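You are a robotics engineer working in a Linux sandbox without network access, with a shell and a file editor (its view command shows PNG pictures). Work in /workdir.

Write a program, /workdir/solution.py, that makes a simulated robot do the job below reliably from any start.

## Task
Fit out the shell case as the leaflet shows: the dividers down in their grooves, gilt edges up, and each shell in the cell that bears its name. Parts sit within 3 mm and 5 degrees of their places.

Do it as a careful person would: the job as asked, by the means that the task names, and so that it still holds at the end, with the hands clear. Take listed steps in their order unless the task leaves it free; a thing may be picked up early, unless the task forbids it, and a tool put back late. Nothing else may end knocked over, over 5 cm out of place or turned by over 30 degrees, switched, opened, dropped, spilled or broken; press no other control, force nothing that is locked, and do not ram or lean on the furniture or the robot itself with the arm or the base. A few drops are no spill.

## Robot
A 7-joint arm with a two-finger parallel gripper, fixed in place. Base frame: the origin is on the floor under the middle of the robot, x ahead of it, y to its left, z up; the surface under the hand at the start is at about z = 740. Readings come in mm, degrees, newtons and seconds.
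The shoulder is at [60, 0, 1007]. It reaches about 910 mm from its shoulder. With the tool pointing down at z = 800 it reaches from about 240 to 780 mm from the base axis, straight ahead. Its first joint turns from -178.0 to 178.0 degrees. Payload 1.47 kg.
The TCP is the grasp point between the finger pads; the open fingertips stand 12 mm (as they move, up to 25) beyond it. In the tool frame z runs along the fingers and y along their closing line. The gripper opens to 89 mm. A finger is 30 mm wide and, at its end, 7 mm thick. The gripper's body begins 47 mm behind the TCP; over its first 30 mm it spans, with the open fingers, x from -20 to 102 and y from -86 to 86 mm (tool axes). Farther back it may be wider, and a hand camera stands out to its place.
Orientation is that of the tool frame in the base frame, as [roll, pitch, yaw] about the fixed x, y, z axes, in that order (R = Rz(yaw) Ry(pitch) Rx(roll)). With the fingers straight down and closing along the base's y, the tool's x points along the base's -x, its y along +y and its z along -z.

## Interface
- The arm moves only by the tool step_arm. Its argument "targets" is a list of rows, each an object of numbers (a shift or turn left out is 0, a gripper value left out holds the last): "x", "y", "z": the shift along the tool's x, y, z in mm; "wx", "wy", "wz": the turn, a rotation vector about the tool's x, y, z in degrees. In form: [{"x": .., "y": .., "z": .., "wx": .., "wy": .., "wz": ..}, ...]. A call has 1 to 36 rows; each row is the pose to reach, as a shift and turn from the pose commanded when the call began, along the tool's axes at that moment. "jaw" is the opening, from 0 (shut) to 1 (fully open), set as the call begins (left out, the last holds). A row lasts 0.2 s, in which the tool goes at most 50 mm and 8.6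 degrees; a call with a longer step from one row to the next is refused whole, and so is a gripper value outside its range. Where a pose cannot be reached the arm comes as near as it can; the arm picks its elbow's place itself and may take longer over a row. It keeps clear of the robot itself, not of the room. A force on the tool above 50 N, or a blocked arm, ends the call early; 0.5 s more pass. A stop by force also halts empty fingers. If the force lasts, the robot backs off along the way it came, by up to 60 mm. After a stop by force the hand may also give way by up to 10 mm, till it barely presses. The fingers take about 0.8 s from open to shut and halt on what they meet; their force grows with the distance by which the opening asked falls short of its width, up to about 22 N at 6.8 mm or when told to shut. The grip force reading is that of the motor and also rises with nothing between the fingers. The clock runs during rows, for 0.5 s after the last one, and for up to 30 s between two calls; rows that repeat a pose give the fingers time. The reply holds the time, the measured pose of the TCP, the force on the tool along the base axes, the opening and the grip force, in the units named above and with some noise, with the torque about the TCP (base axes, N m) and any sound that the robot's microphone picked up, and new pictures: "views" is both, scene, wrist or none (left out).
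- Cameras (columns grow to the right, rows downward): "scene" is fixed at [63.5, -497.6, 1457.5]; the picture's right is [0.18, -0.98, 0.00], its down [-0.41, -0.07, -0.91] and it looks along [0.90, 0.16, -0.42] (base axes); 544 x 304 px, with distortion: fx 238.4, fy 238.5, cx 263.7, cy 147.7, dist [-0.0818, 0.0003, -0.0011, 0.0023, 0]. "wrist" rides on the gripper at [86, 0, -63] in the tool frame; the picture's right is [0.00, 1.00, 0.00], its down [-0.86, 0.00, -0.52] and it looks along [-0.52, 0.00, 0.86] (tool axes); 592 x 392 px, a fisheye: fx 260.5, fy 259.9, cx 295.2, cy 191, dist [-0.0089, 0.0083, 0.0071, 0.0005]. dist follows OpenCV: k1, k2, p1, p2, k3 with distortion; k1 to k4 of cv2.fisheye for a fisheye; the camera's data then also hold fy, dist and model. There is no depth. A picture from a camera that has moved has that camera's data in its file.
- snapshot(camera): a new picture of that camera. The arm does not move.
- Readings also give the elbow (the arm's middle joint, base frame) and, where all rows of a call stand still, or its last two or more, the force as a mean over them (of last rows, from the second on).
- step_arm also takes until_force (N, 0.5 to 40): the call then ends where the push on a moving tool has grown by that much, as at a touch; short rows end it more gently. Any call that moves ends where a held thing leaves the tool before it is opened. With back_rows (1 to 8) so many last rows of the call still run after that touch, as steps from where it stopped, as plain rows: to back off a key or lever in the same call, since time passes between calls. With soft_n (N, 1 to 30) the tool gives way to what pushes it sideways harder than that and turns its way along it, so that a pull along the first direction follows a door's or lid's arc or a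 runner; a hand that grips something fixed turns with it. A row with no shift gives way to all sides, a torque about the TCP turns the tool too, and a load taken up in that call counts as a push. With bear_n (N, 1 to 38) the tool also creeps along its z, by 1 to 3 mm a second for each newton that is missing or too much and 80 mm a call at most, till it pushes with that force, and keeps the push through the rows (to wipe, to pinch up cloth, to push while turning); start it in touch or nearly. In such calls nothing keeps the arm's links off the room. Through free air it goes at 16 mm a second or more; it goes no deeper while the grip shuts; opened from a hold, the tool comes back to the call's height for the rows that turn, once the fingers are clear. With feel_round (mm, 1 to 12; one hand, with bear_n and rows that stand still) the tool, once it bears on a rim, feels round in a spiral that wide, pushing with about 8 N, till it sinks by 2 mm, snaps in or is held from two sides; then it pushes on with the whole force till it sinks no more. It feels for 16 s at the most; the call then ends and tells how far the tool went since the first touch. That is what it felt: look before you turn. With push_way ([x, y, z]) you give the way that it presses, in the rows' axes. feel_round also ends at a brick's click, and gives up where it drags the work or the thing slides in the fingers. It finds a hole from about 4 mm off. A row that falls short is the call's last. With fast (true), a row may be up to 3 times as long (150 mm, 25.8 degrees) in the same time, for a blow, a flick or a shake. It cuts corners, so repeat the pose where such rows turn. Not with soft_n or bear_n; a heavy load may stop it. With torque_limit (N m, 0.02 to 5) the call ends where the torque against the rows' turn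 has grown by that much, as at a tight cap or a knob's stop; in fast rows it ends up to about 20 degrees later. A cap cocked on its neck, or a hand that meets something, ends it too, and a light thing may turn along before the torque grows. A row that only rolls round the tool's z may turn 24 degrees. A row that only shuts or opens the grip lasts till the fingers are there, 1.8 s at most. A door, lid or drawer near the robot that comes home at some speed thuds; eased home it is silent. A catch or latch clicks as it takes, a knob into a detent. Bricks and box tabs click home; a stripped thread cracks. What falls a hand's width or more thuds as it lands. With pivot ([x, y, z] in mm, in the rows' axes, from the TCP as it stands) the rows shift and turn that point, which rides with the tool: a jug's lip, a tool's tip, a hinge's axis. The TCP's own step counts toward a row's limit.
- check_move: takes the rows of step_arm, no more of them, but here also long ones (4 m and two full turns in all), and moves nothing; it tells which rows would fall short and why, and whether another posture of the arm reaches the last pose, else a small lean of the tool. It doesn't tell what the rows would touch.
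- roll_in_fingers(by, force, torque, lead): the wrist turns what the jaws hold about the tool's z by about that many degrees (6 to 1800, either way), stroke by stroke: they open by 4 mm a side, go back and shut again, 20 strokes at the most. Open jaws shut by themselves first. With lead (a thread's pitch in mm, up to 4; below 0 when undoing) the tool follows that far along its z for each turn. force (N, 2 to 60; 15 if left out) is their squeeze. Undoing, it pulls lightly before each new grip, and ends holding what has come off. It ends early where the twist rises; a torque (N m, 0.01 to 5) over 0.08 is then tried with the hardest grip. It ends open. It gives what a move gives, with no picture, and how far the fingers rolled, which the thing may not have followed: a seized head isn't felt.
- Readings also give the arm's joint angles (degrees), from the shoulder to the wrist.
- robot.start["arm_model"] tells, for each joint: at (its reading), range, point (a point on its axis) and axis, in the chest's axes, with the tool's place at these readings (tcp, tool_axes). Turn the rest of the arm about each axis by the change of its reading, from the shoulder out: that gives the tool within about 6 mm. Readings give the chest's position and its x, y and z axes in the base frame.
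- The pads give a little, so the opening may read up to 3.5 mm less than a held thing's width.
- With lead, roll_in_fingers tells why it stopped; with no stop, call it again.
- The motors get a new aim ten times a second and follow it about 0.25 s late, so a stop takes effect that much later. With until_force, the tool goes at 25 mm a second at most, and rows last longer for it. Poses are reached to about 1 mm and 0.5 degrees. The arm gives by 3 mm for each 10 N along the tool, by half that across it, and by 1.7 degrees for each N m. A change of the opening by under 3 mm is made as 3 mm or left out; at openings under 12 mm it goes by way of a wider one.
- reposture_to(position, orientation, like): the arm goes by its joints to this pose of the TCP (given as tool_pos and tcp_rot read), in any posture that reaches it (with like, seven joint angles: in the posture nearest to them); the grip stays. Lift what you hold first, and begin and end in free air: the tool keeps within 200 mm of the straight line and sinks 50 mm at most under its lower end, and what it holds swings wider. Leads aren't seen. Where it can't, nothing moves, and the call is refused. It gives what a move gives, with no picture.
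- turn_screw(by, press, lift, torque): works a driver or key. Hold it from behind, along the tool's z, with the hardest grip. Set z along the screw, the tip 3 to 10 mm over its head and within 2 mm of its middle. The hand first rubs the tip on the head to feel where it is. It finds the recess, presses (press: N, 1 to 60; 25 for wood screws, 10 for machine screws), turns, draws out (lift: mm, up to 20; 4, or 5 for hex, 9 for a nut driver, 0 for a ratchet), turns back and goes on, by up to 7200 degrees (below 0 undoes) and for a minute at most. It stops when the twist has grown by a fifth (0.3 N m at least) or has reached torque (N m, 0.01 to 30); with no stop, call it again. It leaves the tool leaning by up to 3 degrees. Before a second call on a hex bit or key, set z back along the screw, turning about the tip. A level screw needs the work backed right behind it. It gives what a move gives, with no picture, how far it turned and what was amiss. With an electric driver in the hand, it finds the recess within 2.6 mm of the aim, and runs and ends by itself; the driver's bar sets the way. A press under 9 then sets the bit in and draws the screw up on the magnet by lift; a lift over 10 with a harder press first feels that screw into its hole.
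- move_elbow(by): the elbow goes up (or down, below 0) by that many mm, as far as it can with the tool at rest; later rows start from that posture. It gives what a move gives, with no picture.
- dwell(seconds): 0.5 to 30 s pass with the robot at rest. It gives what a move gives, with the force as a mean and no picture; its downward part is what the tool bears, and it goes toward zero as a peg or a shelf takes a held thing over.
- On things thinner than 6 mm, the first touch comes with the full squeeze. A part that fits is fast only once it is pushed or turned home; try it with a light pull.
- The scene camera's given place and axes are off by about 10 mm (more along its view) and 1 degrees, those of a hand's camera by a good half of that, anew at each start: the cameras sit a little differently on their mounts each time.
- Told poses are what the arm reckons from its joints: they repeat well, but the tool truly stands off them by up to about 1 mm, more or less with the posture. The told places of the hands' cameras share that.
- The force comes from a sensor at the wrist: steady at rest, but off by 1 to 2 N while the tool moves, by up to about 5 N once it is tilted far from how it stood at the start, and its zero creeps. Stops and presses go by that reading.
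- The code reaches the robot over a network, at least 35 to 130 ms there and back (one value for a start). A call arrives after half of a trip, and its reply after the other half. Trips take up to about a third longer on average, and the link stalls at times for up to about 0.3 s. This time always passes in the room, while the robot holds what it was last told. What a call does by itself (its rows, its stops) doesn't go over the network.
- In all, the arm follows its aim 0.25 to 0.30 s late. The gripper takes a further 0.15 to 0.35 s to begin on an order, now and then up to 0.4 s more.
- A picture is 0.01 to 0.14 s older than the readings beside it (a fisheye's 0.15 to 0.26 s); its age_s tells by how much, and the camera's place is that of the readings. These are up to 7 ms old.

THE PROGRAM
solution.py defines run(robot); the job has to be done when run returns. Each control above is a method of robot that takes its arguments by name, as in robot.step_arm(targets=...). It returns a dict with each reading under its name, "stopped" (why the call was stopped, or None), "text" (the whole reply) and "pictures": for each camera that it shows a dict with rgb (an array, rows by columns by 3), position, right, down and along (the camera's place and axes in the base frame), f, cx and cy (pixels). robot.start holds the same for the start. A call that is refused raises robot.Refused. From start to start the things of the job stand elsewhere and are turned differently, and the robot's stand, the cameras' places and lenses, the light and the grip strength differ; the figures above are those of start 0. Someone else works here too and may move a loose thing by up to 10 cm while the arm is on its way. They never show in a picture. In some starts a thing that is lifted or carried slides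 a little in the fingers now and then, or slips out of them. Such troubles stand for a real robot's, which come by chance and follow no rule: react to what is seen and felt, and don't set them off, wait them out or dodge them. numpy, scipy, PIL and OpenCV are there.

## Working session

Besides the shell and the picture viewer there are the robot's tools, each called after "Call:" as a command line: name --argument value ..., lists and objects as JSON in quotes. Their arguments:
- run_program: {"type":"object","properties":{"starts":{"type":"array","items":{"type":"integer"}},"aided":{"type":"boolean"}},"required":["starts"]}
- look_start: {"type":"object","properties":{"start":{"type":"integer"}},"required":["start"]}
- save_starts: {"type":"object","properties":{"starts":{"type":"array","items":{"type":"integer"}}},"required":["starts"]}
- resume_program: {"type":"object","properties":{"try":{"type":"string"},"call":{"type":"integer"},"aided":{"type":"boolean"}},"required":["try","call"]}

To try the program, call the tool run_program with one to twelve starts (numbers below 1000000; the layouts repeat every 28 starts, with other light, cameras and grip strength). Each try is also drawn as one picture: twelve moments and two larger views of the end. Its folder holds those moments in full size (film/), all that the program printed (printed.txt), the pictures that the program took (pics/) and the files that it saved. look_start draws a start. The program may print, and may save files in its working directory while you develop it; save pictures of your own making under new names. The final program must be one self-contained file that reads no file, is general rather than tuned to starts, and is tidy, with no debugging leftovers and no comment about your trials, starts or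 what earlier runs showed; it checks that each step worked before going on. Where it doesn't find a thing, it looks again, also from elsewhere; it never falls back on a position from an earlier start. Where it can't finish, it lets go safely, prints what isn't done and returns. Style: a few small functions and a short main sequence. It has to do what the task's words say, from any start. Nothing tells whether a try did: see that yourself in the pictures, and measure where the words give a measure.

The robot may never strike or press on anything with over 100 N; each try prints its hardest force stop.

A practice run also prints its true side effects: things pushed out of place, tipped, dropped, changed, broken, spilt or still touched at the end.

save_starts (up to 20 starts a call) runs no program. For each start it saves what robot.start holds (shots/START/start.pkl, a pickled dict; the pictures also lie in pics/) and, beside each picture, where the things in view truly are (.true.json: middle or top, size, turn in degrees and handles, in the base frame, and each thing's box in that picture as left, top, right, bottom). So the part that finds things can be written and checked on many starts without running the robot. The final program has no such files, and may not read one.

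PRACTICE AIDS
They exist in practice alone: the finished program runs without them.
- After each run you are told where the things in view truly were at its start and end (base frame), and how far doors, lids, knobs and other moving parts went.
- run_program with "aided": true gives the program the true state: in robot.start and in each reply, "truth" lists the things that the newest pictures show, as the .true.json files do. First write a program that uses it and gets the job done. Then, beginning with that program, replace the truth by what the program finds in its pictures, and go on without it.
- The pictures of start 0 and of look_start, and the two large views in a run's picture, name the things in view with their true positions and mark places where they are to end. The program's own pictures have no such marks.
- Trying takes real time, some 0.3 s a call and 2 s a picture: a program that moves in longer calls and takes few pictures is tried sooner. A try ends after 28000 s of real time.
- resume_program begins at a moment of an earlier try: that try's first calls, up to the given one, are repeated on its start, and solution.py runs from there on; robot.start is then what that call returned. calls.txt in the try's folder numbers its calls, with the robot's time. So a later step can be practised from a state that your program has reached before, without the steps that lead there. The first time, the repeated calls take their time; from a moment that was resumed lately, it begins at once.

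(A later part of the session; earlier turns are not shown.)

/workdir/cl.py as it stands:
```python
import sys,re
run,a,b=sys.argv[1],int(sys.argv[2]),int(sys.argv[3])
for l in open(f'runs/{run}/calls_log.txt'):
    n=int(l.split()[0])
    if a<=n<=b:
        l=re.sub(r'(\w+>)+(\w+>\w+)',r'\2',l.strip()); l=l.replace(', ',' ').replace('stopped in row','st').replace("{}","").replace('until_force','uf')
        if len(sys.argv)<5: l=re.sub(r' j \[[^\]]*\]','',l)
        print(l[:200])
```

```bash
cd /workdir && cat src/e_shellsee.py src/f_shellmove.py src/h_place.py
```

```text
# ---------------------------------------------------------------- the shells

def arc(half_x, half_y, angles, x=0.0, y=0.0):
    return heading(np.array(angles)).T * [half_x, half_y] + [x, y]


def mirrored(*half):
    return np.r_[half, np.array(half[::-1]) * [1, -1]]


def fivefold(*points):
    return np.concatenate([np.array(points) @ [heading(a), heading(a + 90)] for a in range(0, 360, 72)])


class Shell:
    """A kind of shell, in the frame in which the leaflet shows it.

    Level is the height of its outline. Where the outline fits in several turns, the light marks
    (or dark ones, with a contrast of -1) tell them apart.
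    """

    def __init__(self, name, cell, colour, height, level, outline, turns=1, marks=(), contrast=1):
        self.name, self.cell, self.height, self.level = name, CELL * cell, height, level
        self.turns, self.marks, self.contrast = turns, np.array(marks), contrast
        self.colour = np.float32(colour)
        ring = np.r_[outline, outline[:1]]
        along = np.r_[0, np.cumsum(np.linalg.norm(np.diff(ring, axis=0), axis=1))]
        steps = np.linspace(0, along[-1], 80, endpoint=False)
        self.outline = np.c_[tuple(np.interp(steps, along, ring[:, i]) for i in (0, 1)) + (0 * steps,)]
        self.inward = unit(np.cross(UP[:3], np.gradient(self.outline, axis=0)))
        self.inward *= -np.sign(np.sum(self.inward * self.outline))
        length, width = np.ptp(self.outline[:, :2], axis=0)
        self.slender, self.wide = length > 1.3 * width, width > 48
        self.facet = -5.7 * (name == "whelk")
        self.holds = np.array((0, 180) if self.slender else (90, 270)) + self.facet
        self.waist = -13 if name == "turret" else -99
        self.rolls = name in ("whelk", "turret", "olive")
        self.point = -1 if name == "whelk" else 1
        self.paint = paint(tint(self.colour), (0.12 + 0.2 * (name == "starfish"), 0.13, 0.6))

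    def upset(self):
        """The shell as it may show after a fall: its rim on top, in the colours of either side."""
        other = copy.copy(self)
        belly = paint(tint(np.float32(BELLIES.get(self.name, self.colour))), (0.1, 0.08, 0.5))
        other.paint = lambda rgb: np.maximum(self.paint(rgb), belly(rgb))
        other.level, other.turns = self.height, 1
        return other

    def pattern(self, like):
        body = np.concatenate([self.outline * size for size in (0.3, 0.55, 0.7, 0.85)])
        return [(like, 1, body), (like, -0.7, self.outline - 4 * self.inward)]

    def against(self, ground):
        """A function that tells the shell (1) from this ground (0), in light or shadow."""
        way = unit(self.colour - (self.colour @ unit(ground)) * unit(ground))
        full = min(0.7 * unit(self.colour) @ way, 0.28)
        return lambda rgb: np.clip(rgb @ way / (np.linalg.norm(rgb, axis=-1) + 20) / full, 0, 1)


Sighting = collections.namedtuple("Sighting", "score share size pose")
BELLIES = {"scallop": (232, 199, 203), "cockle": (205, 203, 175), "cowrie": (135, 119, 106)}
ROUND = range(0, 360, 10)
SHELLS = [
    Shell("scallop", (-1, 1), (220, 148, 160), 15, 2, mirrored(
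        (24.3, 14.7), (18, 15), (15.3, 13), (2, 27.3), (-6, 26.8), (-13.7, 23.3), (-20.2, 16.3),
        (-23.7, 8), (-24.5, 1))[:, ::-1]),
    Shell("whelk", (0, 1), (205, 142, 80), 27, 13, mirrored(
        (-29.3, 0.7), (-12, 6.7), (3.5, 14), (12.5, 15), (16, 11), (20, 10), (29.3, 0.5))),
    Shell("cockle", (1, 1), (165, 149, 111), 19, 3, arc(21.9, 23.9, ROUND), 360, np.concatenate(
        [arc(21.8 * f, 23.9 * f, np.arange(2.2, 360, 12), y=10.7 * (1 - f))
         for f in np.arange(0.35, 0.83, 0.05)])),
    Shell("cowrie", (-1, 0), (88, 58, 44), 20, 8, mirrored(
        (-23.7, 3), (-21, 8.5), (-15.3, 12.7), (-7, 15.3), (2, 15), (13.3, 12), (19.3, 8), (23.8, 2)),
        2, [(-19.3, 5.3), (8.5, 9), (8.4, 0), (-15.2, 6.7), (13.8, 7.1), (-1.9, 6.5), (-7.9, -1.9)]),
    Shell("starfish", (0, 0), (155, 42, 32), 14, 2.5, fivefold((27.5, 0), (21.3, 4), (10.2, 7.4), (10.4, 19)),
          5, [(-13.9, 11.6), (14.1, 0.4), (4.5, -8.1), (-12.4, 5.8), (8.2, -1.9), (-0.7, 8.1), (8.8, -16.4)]),
    Shell("moon snail", (1, 0), (160, 176, 190), 21, 6, arc(19.9, 19.9, ROUND), 360, np.r_[
        arc(15.2, 15.2, range(85, 167, 4)), arc(10.1, 10.1, range(230, 358, 8), x=1.9)], -1),
    Shell("turret", (-1, -1), (210, 203, 128), 18, 9, mirrored(
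        (-31.5, 1), (-30.3, 3.3), (-26.5, 5.3), (-23.5, 9.3), (-20.5, 10.3), (18, 3.5), (31.5, 0.7))),
    Shell("urchin", (0, -1), (135, 172, 128), 22, 8, arc(20.9, 20.9, ROUND), 360, np.r_[
        fivefold(*np.concatenate([arc(r, r, (3, 21)) for r in (11, 15)])),
        [(14.9, 11.1), (-0.7, -18.9), (18.4, -3.7), (1.6, 7.7), (-5.1, -17.2), (11.7, -6.9),
         (-14.4, -7.2), (7, 11.6)]]),
    Shell("olive", (1, -1), (122, 100, 165), 20, 10, mirrored(
        (-25.8, 1), (-24.3, 3.7), (-16.7, 8), (-3.5, 10.5), (8, 11), (15.7, 9), (18.5, 5), (25.8, 0.5))),
]


def ground_colour(view, pose):
    around = view.colours(grid(pose, 36, 36, 3)).reshape(-1, 3)
    return np.average(around, axis=0, weights=CLOTH(around) + FELT(around) + 1e-9)


def settle(view, shell, solid, pose, telling):
    """Lay the outline on the edge of the solid patch; gives the share that fits, size and pose."""
    soft = cv2.GaussianBlur(solid(view.colours(grid(pose, 44, 44, 0.5))), (0, 0), 2.6)
    outline = shell.outline[telling(to_world(pose, shell.outline - 2 * shell.inward))]

    def misses(change):
        places = to_world(pose_of(*change[:2], 0, change[2]), outline * (1 + change[3] / 25))
        return np.r_[ndimage.map_coordinates(soft, (places[:, 1::-1].T + 44) * 2, order=1) - 0.6,
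                     change / 50]

    best = optimize.least_squares(misses, np.zeros(4), loss="cauchy", f_scale=0.12)
    share = np.sum(np.abs(best.fun[:-4]) < 0.17) / max(len(outline), 50)
    return share, 1 + best.x[3] / 25, moved(pose, *best.x[:2], turn=best.x[2])


def turn_by_marks(view, shell, pose):
    """Of the turns that the outline allows, the one in which the shell's marks show best."""
    dome = grid(np.zeros(6), 32, 32, 0.25)
    bulge = 1 - np.sum((dome[..., :2] / shell.outline[:, :2].max(axis=0)) ** 2, axis=-1)
    dome[..., 2] = (shell.height - shell.level) * np.sqrt(np.maximum(bulge, 0))
    shade = np.log(view.colours(to_world(pose, dome))[..., 1] + 12)
    detail = cv2.GaussianBlur(shade, (0, 0), 1.5) - cv2.GaussianBlur(shade, (0, 0), 8)
    turns = np.arange(0, 360, 360 / shell.turns)
    marks = np.stack([shell.marks @ [heading(turn), heading(turn + 90)] for turn in turns])
    scores = [shell.contrast * sample(detail, (marks + shift[:2] + 32) * 4).mean(axis=1)
              for shift in patch(0.3, 0.3, step=0.3)]
    return moved(pose, turn=turns[np.max(scores, axis=0).argmax()])


def measure_shell(view, shell, near, case):
    """How well the shell's colour and outline show near there, its apparent size and its pose.

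    Both near and the pose are at the height of what the shell lies on.
    """
    def telling(points):
        return against_ground(view, case, points)

    score, pose = search(view, shell.pattern(shell.paint), near + shell.level * UP, (16, 16), 2,
                         range(0, 360, 15), telling=telling)
    solid = shell.against(ground_colour(view, pose))
    rims = [(solid, side, shell.outline + 1.5 * side * shell.inward) for side in (1, -1)]
    pose = search(view, shell.pattern(solid) + rims, pose, (10, 10), 0.5, range(0, 360, 4),
                  telling=telling)[1]
    share, size, pose = settle(view, shell, solid, pose, telling)
    if shell.turns > 1:
        pose = turn_by_marks(view, shell, pose)
    return Sighting(score, share, size, pose - shell.level * UP)


def spot_shell(view, shell, case, shunned):
    """Where the shell's colour shows best, on the cloth or in the case, away from shunned places."""
    def best_in(area, half, inside, extra):
        def allowed(points):
            apart = [np.hypot(*np.moveaxis(points - pose[:3], -1, 0)[:2]) > 18 for pose in shunned]
            return np.all([in_case(case, points) == inside, *apart], axis=0)

        return search(view, shell.pattern(shell.paint) + extra, area - 20 * UP, half, 3,
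                      range(0, 360 // shell.turns, 20), allowed,
                      lambda points: against_ground(view, case, points))

    outside, spot = best_in(*WHOLE_TABLE, False, [(CLOTH, 0.5, border(38, 38))])
    return best_of([(outside - 0.45, spot), best_in(case, INSIDE, True, [])])


def speckles(view, shell, pose):
    """The fine pattern on the back of a shell that is round like a barrel."""
    back = grid(np.zeros(6), 20, 8, 0.4)
    bulge = np.sqrt(np.maximum(shell.level ** 2 - back[..., 1] ** 2, 0))
    back[..., 2] = shell.level + bulge * (1 - (back[..., 0] / 32) ** 2)
    shade = np.log(view.colours(to_world(pose, back))[..., 1] + 12)
    detail = cv2.GaussianBlur(shade, (0, 0), 1) - cv2.GaussianBlur(shade, (0, 0), 2.5)
    detail -= detail.mean(axis=1, keepdims=True)
    return np.tanh(detail / np.abs(detail).mean())


def roughness(view, pose):
    """How much the shade varies along a short strip about this pose."""
    shade = np.log(view.colours(grid(pose, 5, 1.25, 0.25))[..., 1] + 12).mean(axis=0)
    steps = np.arange(len(shade))
    return np.std(shade - np.polyval(np.polyfit(steps, shade, 2), steps))


def silhouette(bench, view, shell, near):
    """The points that the shell covers as seen from above, however it lies; none if it is absent."""
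    points = grid(near + 12 * UP, 70, 70, 1)
    colours, telling = view.colours(points), against_ground(view, bench.case, points)
    like = shell.paint(colours)
    solid = shell.against(ground_colour(view, near))(colours) > 0.6
    solid &= telling & (CLOTH(colours) + FELT(colours) < 0.3)
    solid &= (np.abs(to_local(bench.rack_middle, points)[..., :2]) > RACK).any(axis=-1)
    for other, pose in bench.shells.items():
        if other.name != shell.name:
            foreign = (distance(points.T, pose).T < 38) & (other.paint(colours) > like)
            solid, like = solid & ~foreign, like * ~foreign
    heart = ndimage.gaussian_filter(like * telling, 4) * (distance(points.T, near).T < 22)
    if heart.max() < 0.3:
        return np.zeros((0, 3))
    away = ndimage.distance_transform_edt(heart < heart.max())
    core = (ndimage.distance_transform_edt(solid) > 4.5) & (away < 24) | (away < 3)
    likely = (solid & (PAPER(colours) < 0.1) | (like > 0.3)) & (away < 36)
    labels = np.select([core, likely, away < 48], [cv2.GC_FGD, cv2.GC_PR_FGD, cv2.GC_PR_BGD])
    shades = np.clip((tint(colours) - [0, 0, 4.2]) * [90, 90, 40] + 128, 0, 255)
    labels = cv2.grabCut(np.uint8(shades), np.uint8(labels), None, None, None, 2,
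                         cv2.GC_INIT_WITH_MASK)[0]
    parts = ndimage.label(ndimage.binary_opening(labels % 2, np.ones((3, 3))))[0]
    return points[parts == parts[away == 0].max()]


def lengthwise(cover, height):
    """The pose midway between the ends of these points, heading toward either."""
    middle = cover.mean(axis=0)
    axis = pose_of(*middle[:2], height, bearing(np.linalg.svd(cover - middle, False)[2][0]))
    along = to_local(axis, cover)[:, 0]
    return moved(axis, (along.min() + along.max()) / 2)


# ---------------------------------------------------------------- moving the shells

LAY = -4.0
PLAY = 1.6


def shell_place(case, shell, lay=LAY):
    """Where the leaflet shows the shell: in the middle of its cell, a little below the name."""
    middle = (shell.outline.min(axis=0) + shell.outline.max(axis=0)) / 2
    return compose(case, pose_of(shell.cell[0] - middle[0], shell.cell[1] + lay, FLOOR - RIM))


class Grip:
    """A hold on a shell: the tool's pose in the shell's frame, with the tips on the ground.

    A slender shell that is taken askew turns square to the fingers as they close.
    """

    def __init__(self, shell, turn, pitch):
        square = pose_of(0, 0, 0, 180 * round(turn / 180) + shell.facet if shell.slender else turn)
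        spots = to_local(square, shell.outline[shell.outline[:, 0] > shell.waist])
        touches = [spots[side > side.max() - 0.2] for side in (-spots[:, 1], spots[:, 1])]
        forked = any(np.diff(np.sort(touch[:, 0])).max(initial=0) > 10 for touch in touches)
        right, left = (touch.mean(axis=0) for touch in touches)
        spread, (ahead, aside, _) = abs(left[0] - right[0]), (left + right) / 2
        behind = min(shell.level / np.tan(np.radians(2 * pitch + 0.01)), 15)
        slack = max(min(behind - 8 - spread / 2, abs(ahead)), 0)
        if shell.waist > -30:
            ahead, slack = (shell.waist + 15) * heading(square[3])[0], 0
        middle = moved(square, ahead - slack * np.sign(ahead), aside, turn=turn - square[3])
        spots = to_local(middle, shell.outline)
        self.middle, self.skew, self.width = middle, abs(turn - square[3]), left[1] - right[1]
        self.span = 2 * np.abs(spots[np.abs(spots[:, 0]) < 22, 1]).max()
        self.square = spread < 1.5 and not forked
        self.sound = self.skew <= 54 and spread <= 2 * behind + 3 and not (forked and pitch)
        self.pose = compose(moved(middle, -behind) + pose_of(0, 0, 0, 0, pitch),
                            pose_of(15, 0, tip_length(self.width)))

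    def on(self, pose):
        return unwound(compose(pose, self.pose))


def first_clear(start, end, gap, obstacles, margin=0.5):
    """The first pose on the way from start to end at which the hand is clear; or None."""
    poses = np.linspace(start, end, int(2 * np.linalg.norm((end - start)[:3])) + 2)
    return next((pose for pose in poses if clearance(pose, gap, obstacles) > margin), None)


def surroundings(bench, shell):
    """Everything that the hand has to keep off while it handles this shell."""
    others = [box(pose, *np.abs(other.outline[:, :2]).max(axis=0) + 1, pose[2] - TABLE + other.height)
              for other, pose in bench.shells.items() if other is not shell and (
                  not in_case(bench.case, pose[:3]) or distance(pose, bench.shells[shell]) > 35)]
    return walls(bench.case) + others + [box(bench.rack_middle, *RACK, 15)]


def opening(bench, shell, pose, grip):
    """How wide the fingers can be as they come down for this grip; None if they cannot come."""
    tool, obstacles = grip.on(pose), surroundings(bench, shell)
    if all(bench.allows(tool + up * UP, grip.span + 10) for up in (0, 50)):
        for room in (10, 7, 4):
            if all(clearance(tool + up * UP, grip.span + room, obstacles) > room / 5 - 0.7
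                   for up in (0, 15, 30)):
                return grip.span + room
    return None


def entry(bench, shell, grip):
    """The lowest tool pose in the shell's cell at which the fingers can let go; or None."""
    tool = grip.on(shell_place(bench.case, shell, -1 if shell.slender else -2.5))
    tool = first_clear(tool, tool + (30 if shell.wide else 0) * UP, grip.width + PLAY,
                       walls(bench.case), 0.3)
    if tool is not None and all(bench.allows(tool + up * UP, grip.width) for up in (0, 40)):
        return tool
    return None


def direct_grip(bench, shell, pose):
    """A grip that takes the shell from this pose straight to its place; or None."""
    for pitch in (0, 10, 20):
        grips = [Grip(shell, turn, pitch) for turn in shell.holds]
        grips = [grip for grip in grips if grip.sound and opening(bench, shell, pose, grip)
                 and entry(bench, shell, grip) is not None]
        if grips:
            return min(grips, key=lambda grip: abs(wrap(grip.on(pose)[3] - azimuth(pose))))
    return None


def spare_grips(bench, shell, pose):
    """All grips that can take the shell from this pose, the surest first."""
    grips = [(pitch, Grip(shell, turn, pitch))
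             for turn in range(0, 360, 18) for pitch in range(0, 51, 10)]
    grips.sort(key=lambda item: item[0] + 1.5 * item[1].skew + np.random.random())
    return (grip for _, grip in grips if grip.sound and opening(bench, shell, pose, grip))


def grasp(bench, shell, tool, gap, width):
    """Feel for the ground on both sides of the shell, and grip it."""
    arm, shorter = bench.arm, (tip_length(width) - tip_length(gap)) * np.cos(np.radians(tool[4]))
    arm.open_to(gap)
    bench.travel(tool + 35 * UP, RIM + 40)
    ground = arm.feel_down(tool - shorter * UP, 3)
    if ground > 2:
        raise Trouble(f"the fingers came down on something by the {shell.name}")
    arm.go(tool + (ground - (1 if tool[4] > 5 else 0.3)) * UP)
    close_on(bench, width - 9, f"the {shell.name}")
    bench.in_hand = shell
    dbg('  took', shell.name, 'pitch', round(tool[4]), 'w', round(width, 1), 'open', round(gap, 1), 'gap', arm.gap, 'ground', round(ground, 1), arm.reply['force'])


def take_shell(bench, shell, pose, grip):
    """Grip the shell, and lift it over the case's rim."""
    grasp(bench, shell, grip.on(pose), opening(bench, shell, pose, grip), grip.width)
    bench.arm.go(grip.on(pose) + 48 * UP, 10)
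    if not bench.arm.holding:
        raise Trouble(f"the {shell.name} slipped out")


def come_free(arm, rest):
    """Withdraw from a cell, but not while a finger leans on a divider and would lift it."""
    for _ in range(3):
        push = (arm.force - rest) @ axes(arm.aim)[:, 1]
        if abs(push) < 0.8:
            break
        dbg('  unload', round(push, 1), arm.reply['grip_force'])
        arm.slide(moved(arm.aim, left=0.5 * np.sign(push)))
    withdraw(arm)


def lay_in_cell(bench, shell, grip):
    """Lay the held shell in its place, or let it go as low over it as the fingers fit."""
    arm = bench.arm
    DROP_SHELL(bench, shell, grip)
    for _ in range(2):
        bench.travel(grip.on(shell_place(bench.case, shell)) + 42 * UP, 0)
        if sees_case(bench, arm.look()):
            break
        find_case(bench)
    tool, place = entry(bench, shell, grip), grip.on(shell_place(bench.case, shell))
    if tool is None:
        raise Trouble(f"the cell of the {shell.name} is out of reach")
    arm.go(np.r_[tool[:2], place[2] + 36, tool[3:]])
    rest, height = arm.force, arm.feel_down(tool, 0 if shell.wide else 3)
    dbg('  laid', 'drop', round(tool[2] - place[2], 1), 'met', round(height, 1), arm.reply['force'], arm.gap)
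    if height > 5 or not arm.holding:
        raise Trouble(f"the {shell.name} does not go into its cell")
    tool[2] = place[2] = arm.pose[2]
    nearest = first_clear(place, tool, arm.gap + PLAY, walls(bench.case), 0.1)
    if nearest is not None and not shell.wide:
        arm.go(nearest)
    bench.leave(shell_place(bench.case, shell))
    arm.open_to(arm.gap + PLAY + shell.wide)
    come_free(arm, rest)


def free_spots(bench, shell, near):
    """A few bare places on the table, well within reach, the nearest first."""
    view = bench.look_down(pose_of(*(SHOULDER[:2] + 480 * heading(azimuth(near))), 0), 280)
    spots = [pose_of(*(SHOULDER[:2] + out * heading(way)), TABLE)
             for out in range(360, 601, 40) for way in range(-50, 61, 5)]
    taken = [pose for other, pose in bench.shells.items() if other is not shell]
    found = []
    for spot in sorted(spots, key=lambda spot: distance(spot, near)):
        around = grid(spot, 45, 45, 5)
        if (all(distance(spot, pose) > 80 for pose in taken) and not in_case(bench.case, spot[:3], 70)
                and np.mean(CLOTH(view.colours(around)) * view.sees(around) > 0.3) > 0.97):
            found.append(spot)
    return found[:6] + found[6::7]


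def restage(bench, shell, pose, suits):
    """Lay the shell on a bare place, turned to suit the next step. False if no grip can take it."""
    grips = spare_grips(bench, shell, pose)
    first = next(grips, None)
    if first is None:
        return False
    places = [moved(spot, turn=pose[3] + turn) for spot in free_spots(bench, shell, pose)
              for turn in sorted(range(-180, 180, 30), key=abs)]
    for grip in itertools.chain([first], grips):
        for place in places:
            goal = moved(place, turn=-wrap(grip.pose[3] - shell.facet, 180) * shell.slender)
            if not opening(bench, shell, goal, grip):
                continue
            if all(suits(bench, shell, moved(place, turn=turn)) for turn in (-25, 0, 25)):
                take_shell(bench, shell, pose, grip)
                bench.travel(grip.on(goal) + 48 * UP, 0)
                set_down(bench, grip.on(goal), place)
                return True
            places = [other for other in places if other is not place]
    raise Trouble(f"there is no room on the table for the {shell.name}")


def set_down(bench, tool, place):
    """Lower the held shell till it touches the table, and let it go."""
    arm = bench.arm
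    arm.feel_down(tool, 3)
    bench.leave(place)
    arm.open_to(arm.gap + 8)
    withdraw(arm)


def pinches(bench, shell, pose, goal, pitch):
    """Ways to draw the shell to the goal by its flanks: worth, gap, width, first and last pose."""
    off, obstacles = relative(pose, goal), walls(bench.case)
    twist, shift = np.clip(wrap(off[3]), -30, 30), np.hypot(*off[:2])
    margin = 0.5 if shell.rolls else 1.3
    if shell.wide:
        goal, twist = moved(pose, *off[:2] * (1 + 1.2 / max(shift, 2))), twist + np.clip(twist / 2, -2, 2)
    for turn in shell.holds if shell.slender else range(0, 360, 18):
        grip = Grip(shell, turn, pitch)
        ends = [grip.on(pose), grip.on(np.r_[goal[:3], pose[3] + twist, 0, 0])]
        ends[1][3] = ends[0][3] + twist
        gap = next((gap for gap in np.arange(grip.width + 8, 5, -1)
                    if all(clearance(end, gap, obstacles) > margin for end in ends)), 0)
        if gap and all(bench.allows(end + up * UP, gap) for end in ends for up in (0, 40)):
            along = abs(heading(turn + 90) @ off[:2]) / max(shift, abs(twist), 1)
            yield min(gap / grip.width, 1.1) + 0.4 * along, gap, grip.width, *ends


def draw_shell(bench, shell, pose, goal, choice):
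    """Draw the shell to the goal in its cell: pinched, nudged, or pressed on where it is flat."""
    arm = bench.arm
    for pitch in (0, 10, 20):
        ways = sorted(pinches(bench, shell, pose, goal, pitch), key=lambda way: -way[0])[:4]
        if ways:
            break
    else:
        raise Trouble(f"the {shell.name} cannot be reached in its cell")
    _, gap, width, start, end = ways[choice % len(ways)]
    arm.open_to(gap)
    bench.travel(start + 32 * UP, RIM + 40)
    rest = arm.force
    arm.slide(start - 2 * UP, 1.5, until_force=2.5)
    height = arm.pose[2] - start[2]
    dbg('  draw', 'turn', round(wrap(start[3] - pose[3])), 'gap', round(gap, 1), round(width, 1), 'h', round(height, 1), arm.force - rest, arm.gap, 0 + (height < 8 and not shell.wide))
    if shell.wide or height > 0.75 * shell.height:
        arm.follow(np.linspace(start, end, 7)[[0, 0, 0, 1, 2, 3, 4, 5, 6]] + height * UP, bear_n=3)
    elif height < 8 or shell.rolls:
        down = (height - 0.5 if height > 2 else 0.5) * UP
        arm.open_to(min(gap, width - 2) - 4, start + down)
        arm.follow(np.linspace(start, end, 9)[1:] + down)
        arm.open_to(min(arm.gap + PLAY, gap))
    else:
        end = np.r_[end[:3] + 0.4 * unit(end[:3] - start[:3] + 1e-6), start[3:]]
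        arm.follow(np.linspace(start, end, 6)[[0, 1, 2, 3, 4, 5, 5]] + (height + 1) * UP)
    come_free(arm, rest)


# ---------------------------------------------------------------- each shell to its place

def survey(bench):
    """Look over the table from all stations, and note where each of the shells shows best."""
    views = [bench.look_from(pose) for pose in STATIONS]

    def spot(shell):
        return best_of(spot_shell(view, shell, bench.case, list(bench.shells.values())) for view in views)

    for shell in sorted(SHELLS, key=lambda shell: -spot(shell)[0]):
        bench.shells[shell] = spot(shell)[1]


def hiding_places(bench, shell):
    """Where to look for the shell: its last place, then the likeliest nearby, then all over."""
    tried = [pose for other, pose in bench.shells.items() if other is not shell]
    form = shell.upset() if shell in bench.fallen else shell
    yield bench.shells[shell]
    views = [bench.look_down(bench.shells[shell], 260), find_case(bench)]
    for count in range(5):
        if count == 2:
            views += [bench.look_from(pose) for pose in STATIONS]
        score, spot = best_of(spot_shell(view, form, bench.case, tried) for view in views)
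        dbg('  spot', shell.name, round(score, 2), spot[:2])
        if score > 0.12 or count >= 2:
            tried.append(spot)
            yield spot
        if count == 3:
            tried = []


def lies_upright(bench, view, shell, seen):
    """Whether the outline fits; a shell that rolls must also show the pattern of its back."""
    least = 0.85 if shell.rolls else 0.72 + 0.08 * shell.wide if shell in bench.fallen else 0.6
    if seen.score < 0.15 or seen.share < least or not 0.92 < seen.size < 1.055:
        return False
    if shell.name == "olive":
        back = speckles(view, shell, seen.pose)
        first = bench.backs.setdefault(shell, back)
        return cv2.matchTemplate(back, first[3:-3, 5:-5], cv2.TM_CCOEFF_NORMED).max() > 0.5
    if shell.rolls and shell in bench.fallen:
        *strip, least = {"whelk": (1, 5.3, 26, 0.03), "turret": (-7, 0, 17, 0.01)}[shell.name]
        return roughness(view, moved(seen.pose, *strip)) > least
    return True


def view_shell(bench, shell):
    """Look straight down on the shell's place; gives how it lies, its pose, and what it covers.

    A starfish on its back lies at a slant; its pose then heads along the raised arm.
    """
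    view = bench.look_down(bench.shells[shell], 170)
    if in_case(bench.case, bench.shells[shell][:3]) and not sees_case(bench, view):
        find_case(bench)
        view = bench.look_down(bench.shells[shell], 170)
    near = bench.shells[shell]
    near = pose_of(*near[:2], FLOOR if in_case(bench.case, near[:3]) else TABLE)
    seen = measure_shell(view, shell, near, bench.case)
    dbg(' see', shell.name, np.round(seen[:3], 2).tolist(), seen.pose[:4])
    if lies_upright(bench, view, shell, seen):
        return "upright", seen.pose, to_world(seen.pose, shell.outline)
    if shell not in bench.fallen and not in_case(bench.case, near[:3]):
        return None, seen.pose if seen.score > 0.08 else near, None
    cover = silhouette(bench, view, shell.upset(), near)
    dbg(' cover', shell.name, len(cover), len(cover) and cover.mean(axis=0))
    if not shell.rolls:
        seen = measure_shell(view, shell.upset(), near, bench.case)
        dbg(' back', shell.name, np.round(seen[:3], 2).tolist(), seen.pose[:4])
        if seen.score > 0.15 and seen.share > 0.6 and 0.93 < seen.size < 1.09:
            poses = [moved(seen.pose, turn=72 * arm) for arm in range(shell.turns if shell.wide else 1)]
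            pose = max(poses, key=lambda pose: len(cover) and np.ptp(to_local(pose, cover)[:, 1]))
            return "back", pose, to_world(pose, shell.outline)
    if not 350 < len(cover) < 3200:
        return None, near, None
    return "askew", aligned(lengthwise(cover, near[2]), seen.pose[3]), cover


def locate_shell(bench, shell):
    """Find and measure the shell; gives how it lies, its pose, and the points that it covers."""
    bench.arm.open_to(FULL_GAP)
    last = bench.shells[shell]
    for place in hiding_places(bench, shell):
        for _ in range(3):
            bench.shells[shell] = place
            lie, place, cover = view_shell(bench, shell)
            if distance(place, bench.shells[shell]) < 10:
                break
        bench.shells[shell] = place if lie else last
        if lie:
            bench.fallen |= {shell} if lie != "upright" else set()
            return lie, place, cover
    bench.fallen.add(shell)
    raise Trouble(f"the {shell.name} is not to be seen")


def place_shell(bench, shell):
    """Move the shell until it is seen in its place. True if it was there already."""
    draws = tries = 0
    for moves in range(MOVES):
        lie, pose, cover = locate_shell(bench, shell)
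        place, upright = shell_place(bench.case, shell), lie == "upright"
        shift, twist = distance(pose, place), abs(wrap(pose[3] - place[3]))
        t = truth(bench.arm, shell.name); dbg('LIE', shell.name, lie, t and (t['tilt'], t['centre']))
        if upright and in_case(bench.case, pose[:3]): dbg('OFF', shell.name, relative(place, pose)[:2], round(wrap(pose[3] - place[3]), 1))
        if upright and shift < min(2.1 + 0.08 * draws, 2.6) and twist < min(3 + 0.2 * draws, 4.2):
            return moves == 0
        if upright and shift < 25 and (shell.wide or twist < 40) and (draws < 8 or moves % 3):
            lay = {"whelk": -2.3, "cowrie": 0 if twist > 3.5 else LAY}.get(shell.name, LAY)
            draw_shell(bench, shell, pose, shell_place(bench.case, shell, lay), draws // 3)
            draws += 1
        elif upright and (grip := direct_grip(bench, shell, pose)):
            take_shell(bench, shell, pose, grip)
            lay_in_cell(bench, shell, grip)
        elif in_case(bench.case, pose[:3]) or not (
                restage(bench, shell, pose, direct_grip) if upright
                else right_shell(bench, shell, lie, pose)):
            fish_out(bench, shell, lie, cover, tries)
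            tries += 1
    raise Trouble(f"the {shell.name} does not stay in its place")
```

```bash
cd /workdir && sed -n 1,90p runs/076_start356/dbg.txt; python cl.py 076_start356 342 364
```

```text
79 held [-0.5 -0.5  0.  -0.  -0.   0. ] [-0.1 -0.   0.8 -0.  -0.1 -0. ] 6.0
83   lower () -1.8 [0.1, 0.0, -1.0] [0.06, 0.02, 0.03]
97 pressed 1.0
119 held [-0.1 -0.5 -0.  -0.  -0.   0. ] [ 0.1 -0.   0.4 -0.   1.5  0. ] 6.0
123   lower () -1.0 [-0.3, 0.1, -0.4] [-0.01, -0.02, 0.0]
135 pressed 0.4
155 held [ 0.9 -0.6  0.   0.  -0.  -0. ] [-1.4 -0.   0.1 -0.   1.4 -0. ] 6.0
159   lower () -0.7 [-0.5, 0.6, 0.3] [-0.06, -0.05, -0.02]
171 pressed 1.6
209 held [ 0.5 -0.5  0.  -0.  -0.   0. ] [-1.1 -0.   0.9  0.   0.7  0. ] 6.0
213   lower () -0.3 [-0.1, 0.9, 0.9] [-0.11, -0.03, -0.04]
225 pressed 1.8
244 ROUND
248  see turret [0.66, 1.0, 0.97] [485.1  97.1 740.   43.6]
254  see turret [0.71, 1.0, 0.97] [485.1  97.3 740.   43.4]
254 LIE turret upright None
261   took turret pitch 0 w 17.4 open 30.4 gap 16.4 ground 1.6 [0.1, 0.3, 0.2]
267   laid drop 0.0 met 1.4 [0.1, 0.1, 0.5] 16.4
275  see turret [0.54, 1.0, 0.97] [513.1 392.3 746.7 623.4]
275 LIE turret upright None
275 OFF turret [-0.7 -0.9] 0.4
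282  see scallop [0.6, 0.96, 1.0] [496.3 -22.5 740.  266.5]
282 LIE scallop upright None
289   took scallop pitch 0 w 54.4 open 64.5 gap 54.4 ground 1.4 [-0.3, 0.3, 2.7]
295   laid drop 19.7 met 2.0 [-0.1, 0.3, 0.5] 54.4
302  see scallop [0.46, 0.88, 1.01] [652.  373.4 746.7 263.7]
302 LIE scallop upright None
302 OFF scallop [0.4 1.1] 0.6
309  see cowrie [0.54, 1.0, 0.98] [362.4 -68.1 740.  213.2]
309 LIE cowrie upright None
316   took cowrie pitch 0 w 30.4 open 40.6 gap 32.0 ground 0.9 [0.0, -0.7, 1.4]
322   laid drop 0.0 met 1.1 [-0.5, 0.2, 0.4] 32.0
329  see cowrie [0.37, 0.94, 0.97] [585.3 380.6 746.7 623.7]
329 LIE cowrie upright None
329 OFF cowrie [1.8 3.5] 0.6
333   draw turn 0 gap 24.4 30.4 h 14.8 [-0.1 -0.4 -0.2] 24.0 0
340  see cowrie [0.36, 0.91, 0.97] [583.6 381.4 746.7 623.8]
340 LIE cowrie upright None
340 OFF cowrie [1.3 1.7] 0.7
347  see urchin [0.68, 1.0, 0.99] [745.6 184.4 740.  198. ]
347 LIE urchin upright None
352 TROUBLE the fingers came down on something by the urchin
358  see urchin [0.66, 1.0, 0.99] [745.8 184.4 740.  557.7]
358 LIE urchin upright None
363 TROUBLE the fingers came down on something by the urchin
369  see starfish [0.73, 0.94, 1.02] [ 474.8 -109.5  740.   586.1]
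369 LIE starfish upright None
376   took starfish pitch 0 w 49.7 open 59.7 gap 50.0 ground 1.2 [0.5, -0.1, 1.8]
382   laid drop 19.7 met 2.0 [0.1, 0.2, 1.0] 50.0
389  see starfish [0.57, 0.9, 1.01] [572.9 304.9 746.7 264.3]
389 LIE starfish upright None
389 OFF starfish [0.3 1.1] 1.1
394  see whelk [0.76, 1.0, 0.99] [624.4  91.5 740.  152.3]
394 LIE whelk upright None
399 TROUBLE the fingers came down on something by the whelk
405  see whelk [0.79, 1.0, 0.99] [624.2  91.6 740.  152.2]
405 LIE whelk upright None
412   took whelk pitch 0 w 29.8 open 39.9 gap 27.6 ground 2.0 [0.3, 1.0, 2.6]
418   laid drop 0.0 met 1.5 [-0.5, 0.2, 0.5] 27.6
426  see whelk [0.57, 1.0, 1.0] [642.3 294.9 746.7 262.9]
426 LIE whelk upright None
426 OFF whelk [-1.1  1.4] -0.2
433  see olive [0.48, 0.98, 1.0] [ 789.7 -107.3  740.    21.5]
433 LIE olive upright None
438 TROUBLE the fingers came down on something by the olive
444  see olive [0.47, 0.99, 0.99] [ 789.3 -107.1  740.   381.6]
444 LIE olive upright None
449 TROUBLE the fingers came down on something by the olive
455  see cockle [0.82, 1.0, 0.99] [393.4  24.  740.   47.8]
455 LIE cockle upright None
462   took cockle pitch 0 w 43.6 open 53.8 gap 43.2 ground 1.1 [0.8, 1.1, 2.4]
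469   laid drop 0.0 met 0.9 [-0.6, -0.3, 0.6] 43.2
478  see cockle [0.6, 0.87, 0.99] [630.6 212.6 746.7 622.1]
478 LIE cockle upright None
478 OFF cockle [ 0.1 -0.3] -1.0
485  see moon snail [0.72, 0.89, 0.98] [772.2   7.5 740.  206.4]
485 LIE moon snail upright None
490 TROUBLE the fingers came down on something by the moon snail
496  see moon snail [0.72, 0.86, 0.98] [772.3   7.9 740.  206.8]
496 LIE moon snail upright None
501 TROUBLE the fingers came down on something by the moon snail
509 pressed 1.5
516 pressed 1.7
516 ROUND
521  see turret [0.56, 1.0, 0.97] [513.  392.4 746.7 263.2]
521 LIE turret upright None
521 OFF turret [-0.8 -0.4] 0.1
526  see scallop [0.46, 0.88, 1.01] [651.6 373.2 746.7 264. ]
526 LIE scallop upright None
526 OFF scallop [0.5 1. ] 1.0
342 563.5 look_from>travel [530.7 341.5 849.3 35.9 14.8 -0.1] e [-0.5 0.1 -0.7 -0.0] F [0.2 0.1 -0.5] [-0.01 0.02 0.0] g 88.8 0.0 
343 564.4 look_from>travel [596.6 313.9 850.8 30.9 17.3 -0.0] e [-0.8 0.5 0.8 0.2] F [-0.2 0.5 0.0] [-0.09 -0.03 -0.03] g 88.8 0.2 
344 565.8 look_from>travel [679.8 222.8 850.1 20.1 22.6 -0.0] e [-0.6 0.8 0.1 -0.1] F [0.1 0.8 0.3] [-0.12 0.03 -0.03] g 88.8 0.0 
345 566.8 look_from>travel [691.6 169.2 850.2 15.1 25.0 0.0] e [-0.8 0.4 0.2 0.2] F [-0.7 0.5 0.1] [-0.08 -0.08 -0.05] g 88.8 0.0 
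346 567.7 look_from>travel [692.2 168.8 816.5 15.1 25.0 -0.1] e [-0.2 0.0 -0.1 0.2] F [-0.1 0.3 0.4] [-0.07 0.01 -0.02] g 88.8 0.0 
347 568.6 look_from>look [692.2 168.9 816.6 15.2 25.0 -0.1] e [-0.2 0.1 0.1 0.2] F [0.0 0.2 0.4] [-0.05 0.03 -0.01] g 88.8 0.2 
348 570.4 grasp>open_to [692.2 168.9 816.6 15.2 25.0 -0.1] e [-0.2 0.1 0.1 0.2] F [0.1 0.3 0.3] [-0.06 0.03 -0.01] g 51.6 0.1 {'jaw': 0.5820224719101124}
349 573.9 grasp>travel [745.5 183.9 814.3 -71.9 0.1 -0.1] e [-0.1 -0.5 0.3 0.1] F [0.0 0.3 -0.1] [-0.05 -0.02 0.01] g 51.6 0.0 
350 574.7 grasp>travel [745.9 184.3 800.5 -71.7 -0.0 0.0] e [0.3 -0.1 1.5 0.3] F [0.7 0.0 0.9] [-0.01 0.08 0.01] g 51.6 0.1 
351 577.5 grasp>feel_down [745.2 184.3 767.7 -72.2 -0.0 0.0] e [-0.4 -0.1 0.1 -0.2] F [0.2 0.3 -0.2] [-0.05 0.03 0.02] g 51.6 0.0 {'uf': 3.0}
352 579.0 grasp>feel_down [745.7 184.3 764.9 -72.2 0.1 0.0] e [0.1 -0.1 5.3 -0.2] F [-0.1 0.0 0.7] [-0.02 0.02 0.01] g 51.6 0.0 {'uf': 3.0} st 5: the force on the tool changed by as much a
353 580.6 let_go>withdraw [745.0 184.5 813.3 -72.2 0.1 -0.1] e [-0.6 0.1 -0.7 -0.2] F [0.1 -0.1 -0.2] [0.01 0.02 0.01] g 51.6 0.1 
354 582.1 locate_shell>open_to [745.2 184.5 814.0 -72.2 -0.0 0.0] e [-0.2 0.1 0.2 -0.1] F [-0.1 0.0 -0.1] [-0.01 -0.02 0.01] g 88.8 0.2 {'jaw': 1.0}
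355 583.7 look_from>travel [745.3 183.8 849.4 -72.2 -0.0 0.0] e [-0.1 -0.6 -0.6 -0.1] F [-0.1 0.1 -0.2] [-0.02 -0.03 0.01] g 88.8 0.1 
356 588.0 look_from>travel [695.7 171.1 850.5 14.6 25.2 0.2] e [-0.3 0.0 0.5 -0.5] F [-0.3 0.1 0.1] [-0.03 -0.04 -0.01] g 88.8 0.0 
357 589.5 look_from>travel [696.5 170.8 816.9 14.6 25.2 0.2] e [0.5 -0.3 0.3 -0.5] F [-0.1 0.2 -0.1] [-0.04 -0.01 -0.02] g 88.8 0.0 
358 590.5 look_from>look [696.4 170.9 816.8 14.6 25.2 0.2] e [0.2 -0.1 0.1 -0.3] F [-0.1 0.3 0.0] [-0.05 -0.01 -0.02] g 88.8 0.2 
359 592.2 grasp>open_to [696.2 171.0 817.7 15.0 25.1 0.2] e [0.0 -0.0 1.0 0.1] F [-0.5 0.2 0.2] [-0.04 -0.05 -0.03] g 51.6 0.1 {'jaw': 0.5820224719101124}
360 595.4 grasp>travel [744.3 189.3 814.9 -72.0 10.0 -0.0] e [-0.2 0.7 0.9 0.3] F [0.0 0.1 0.3] [0.0 0.0 0.02] g 51.6 0.1 
361 596.2 grasp>travel [744.9 188.5 801.9 -72.2 10.1 0.1] e [0.4 -0.1 0.6 0.1] F [0.1 0.4 0.6] [-0.05 0.01 0.01] g 51.6 0.0 
362 598.9 grasp>feel_down [744.9 188.9 770.1 -72.1 10.1 -0.0] e [0.4 0.3 0.2 0.2] F [-0.1 0.0 0.1] [-0.01 -0.02 0.02] g 51.6 0.1 {'uf': 3.0}
363 600.5 grasp>feel_down [744.9 189.4 767.5 -72.1 10.1 0.1] e [0.4 0.8 5.6 0.2] F [-0.2 0.2 0.6] [-0.02 0.01 0.01] g 51.6 0.1 {'uf': 3.0} st 5: the force on the tool changed by as much a
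364 601.9 let_go>withdraw [744.5 188.5 814.4 -72.1 10.1 0.1] e [0.0 -0.1 0.4 0.2] F [0.1 -0.2 0.4] [0.04 0.01 0.0] g 51.6 0.1 
```

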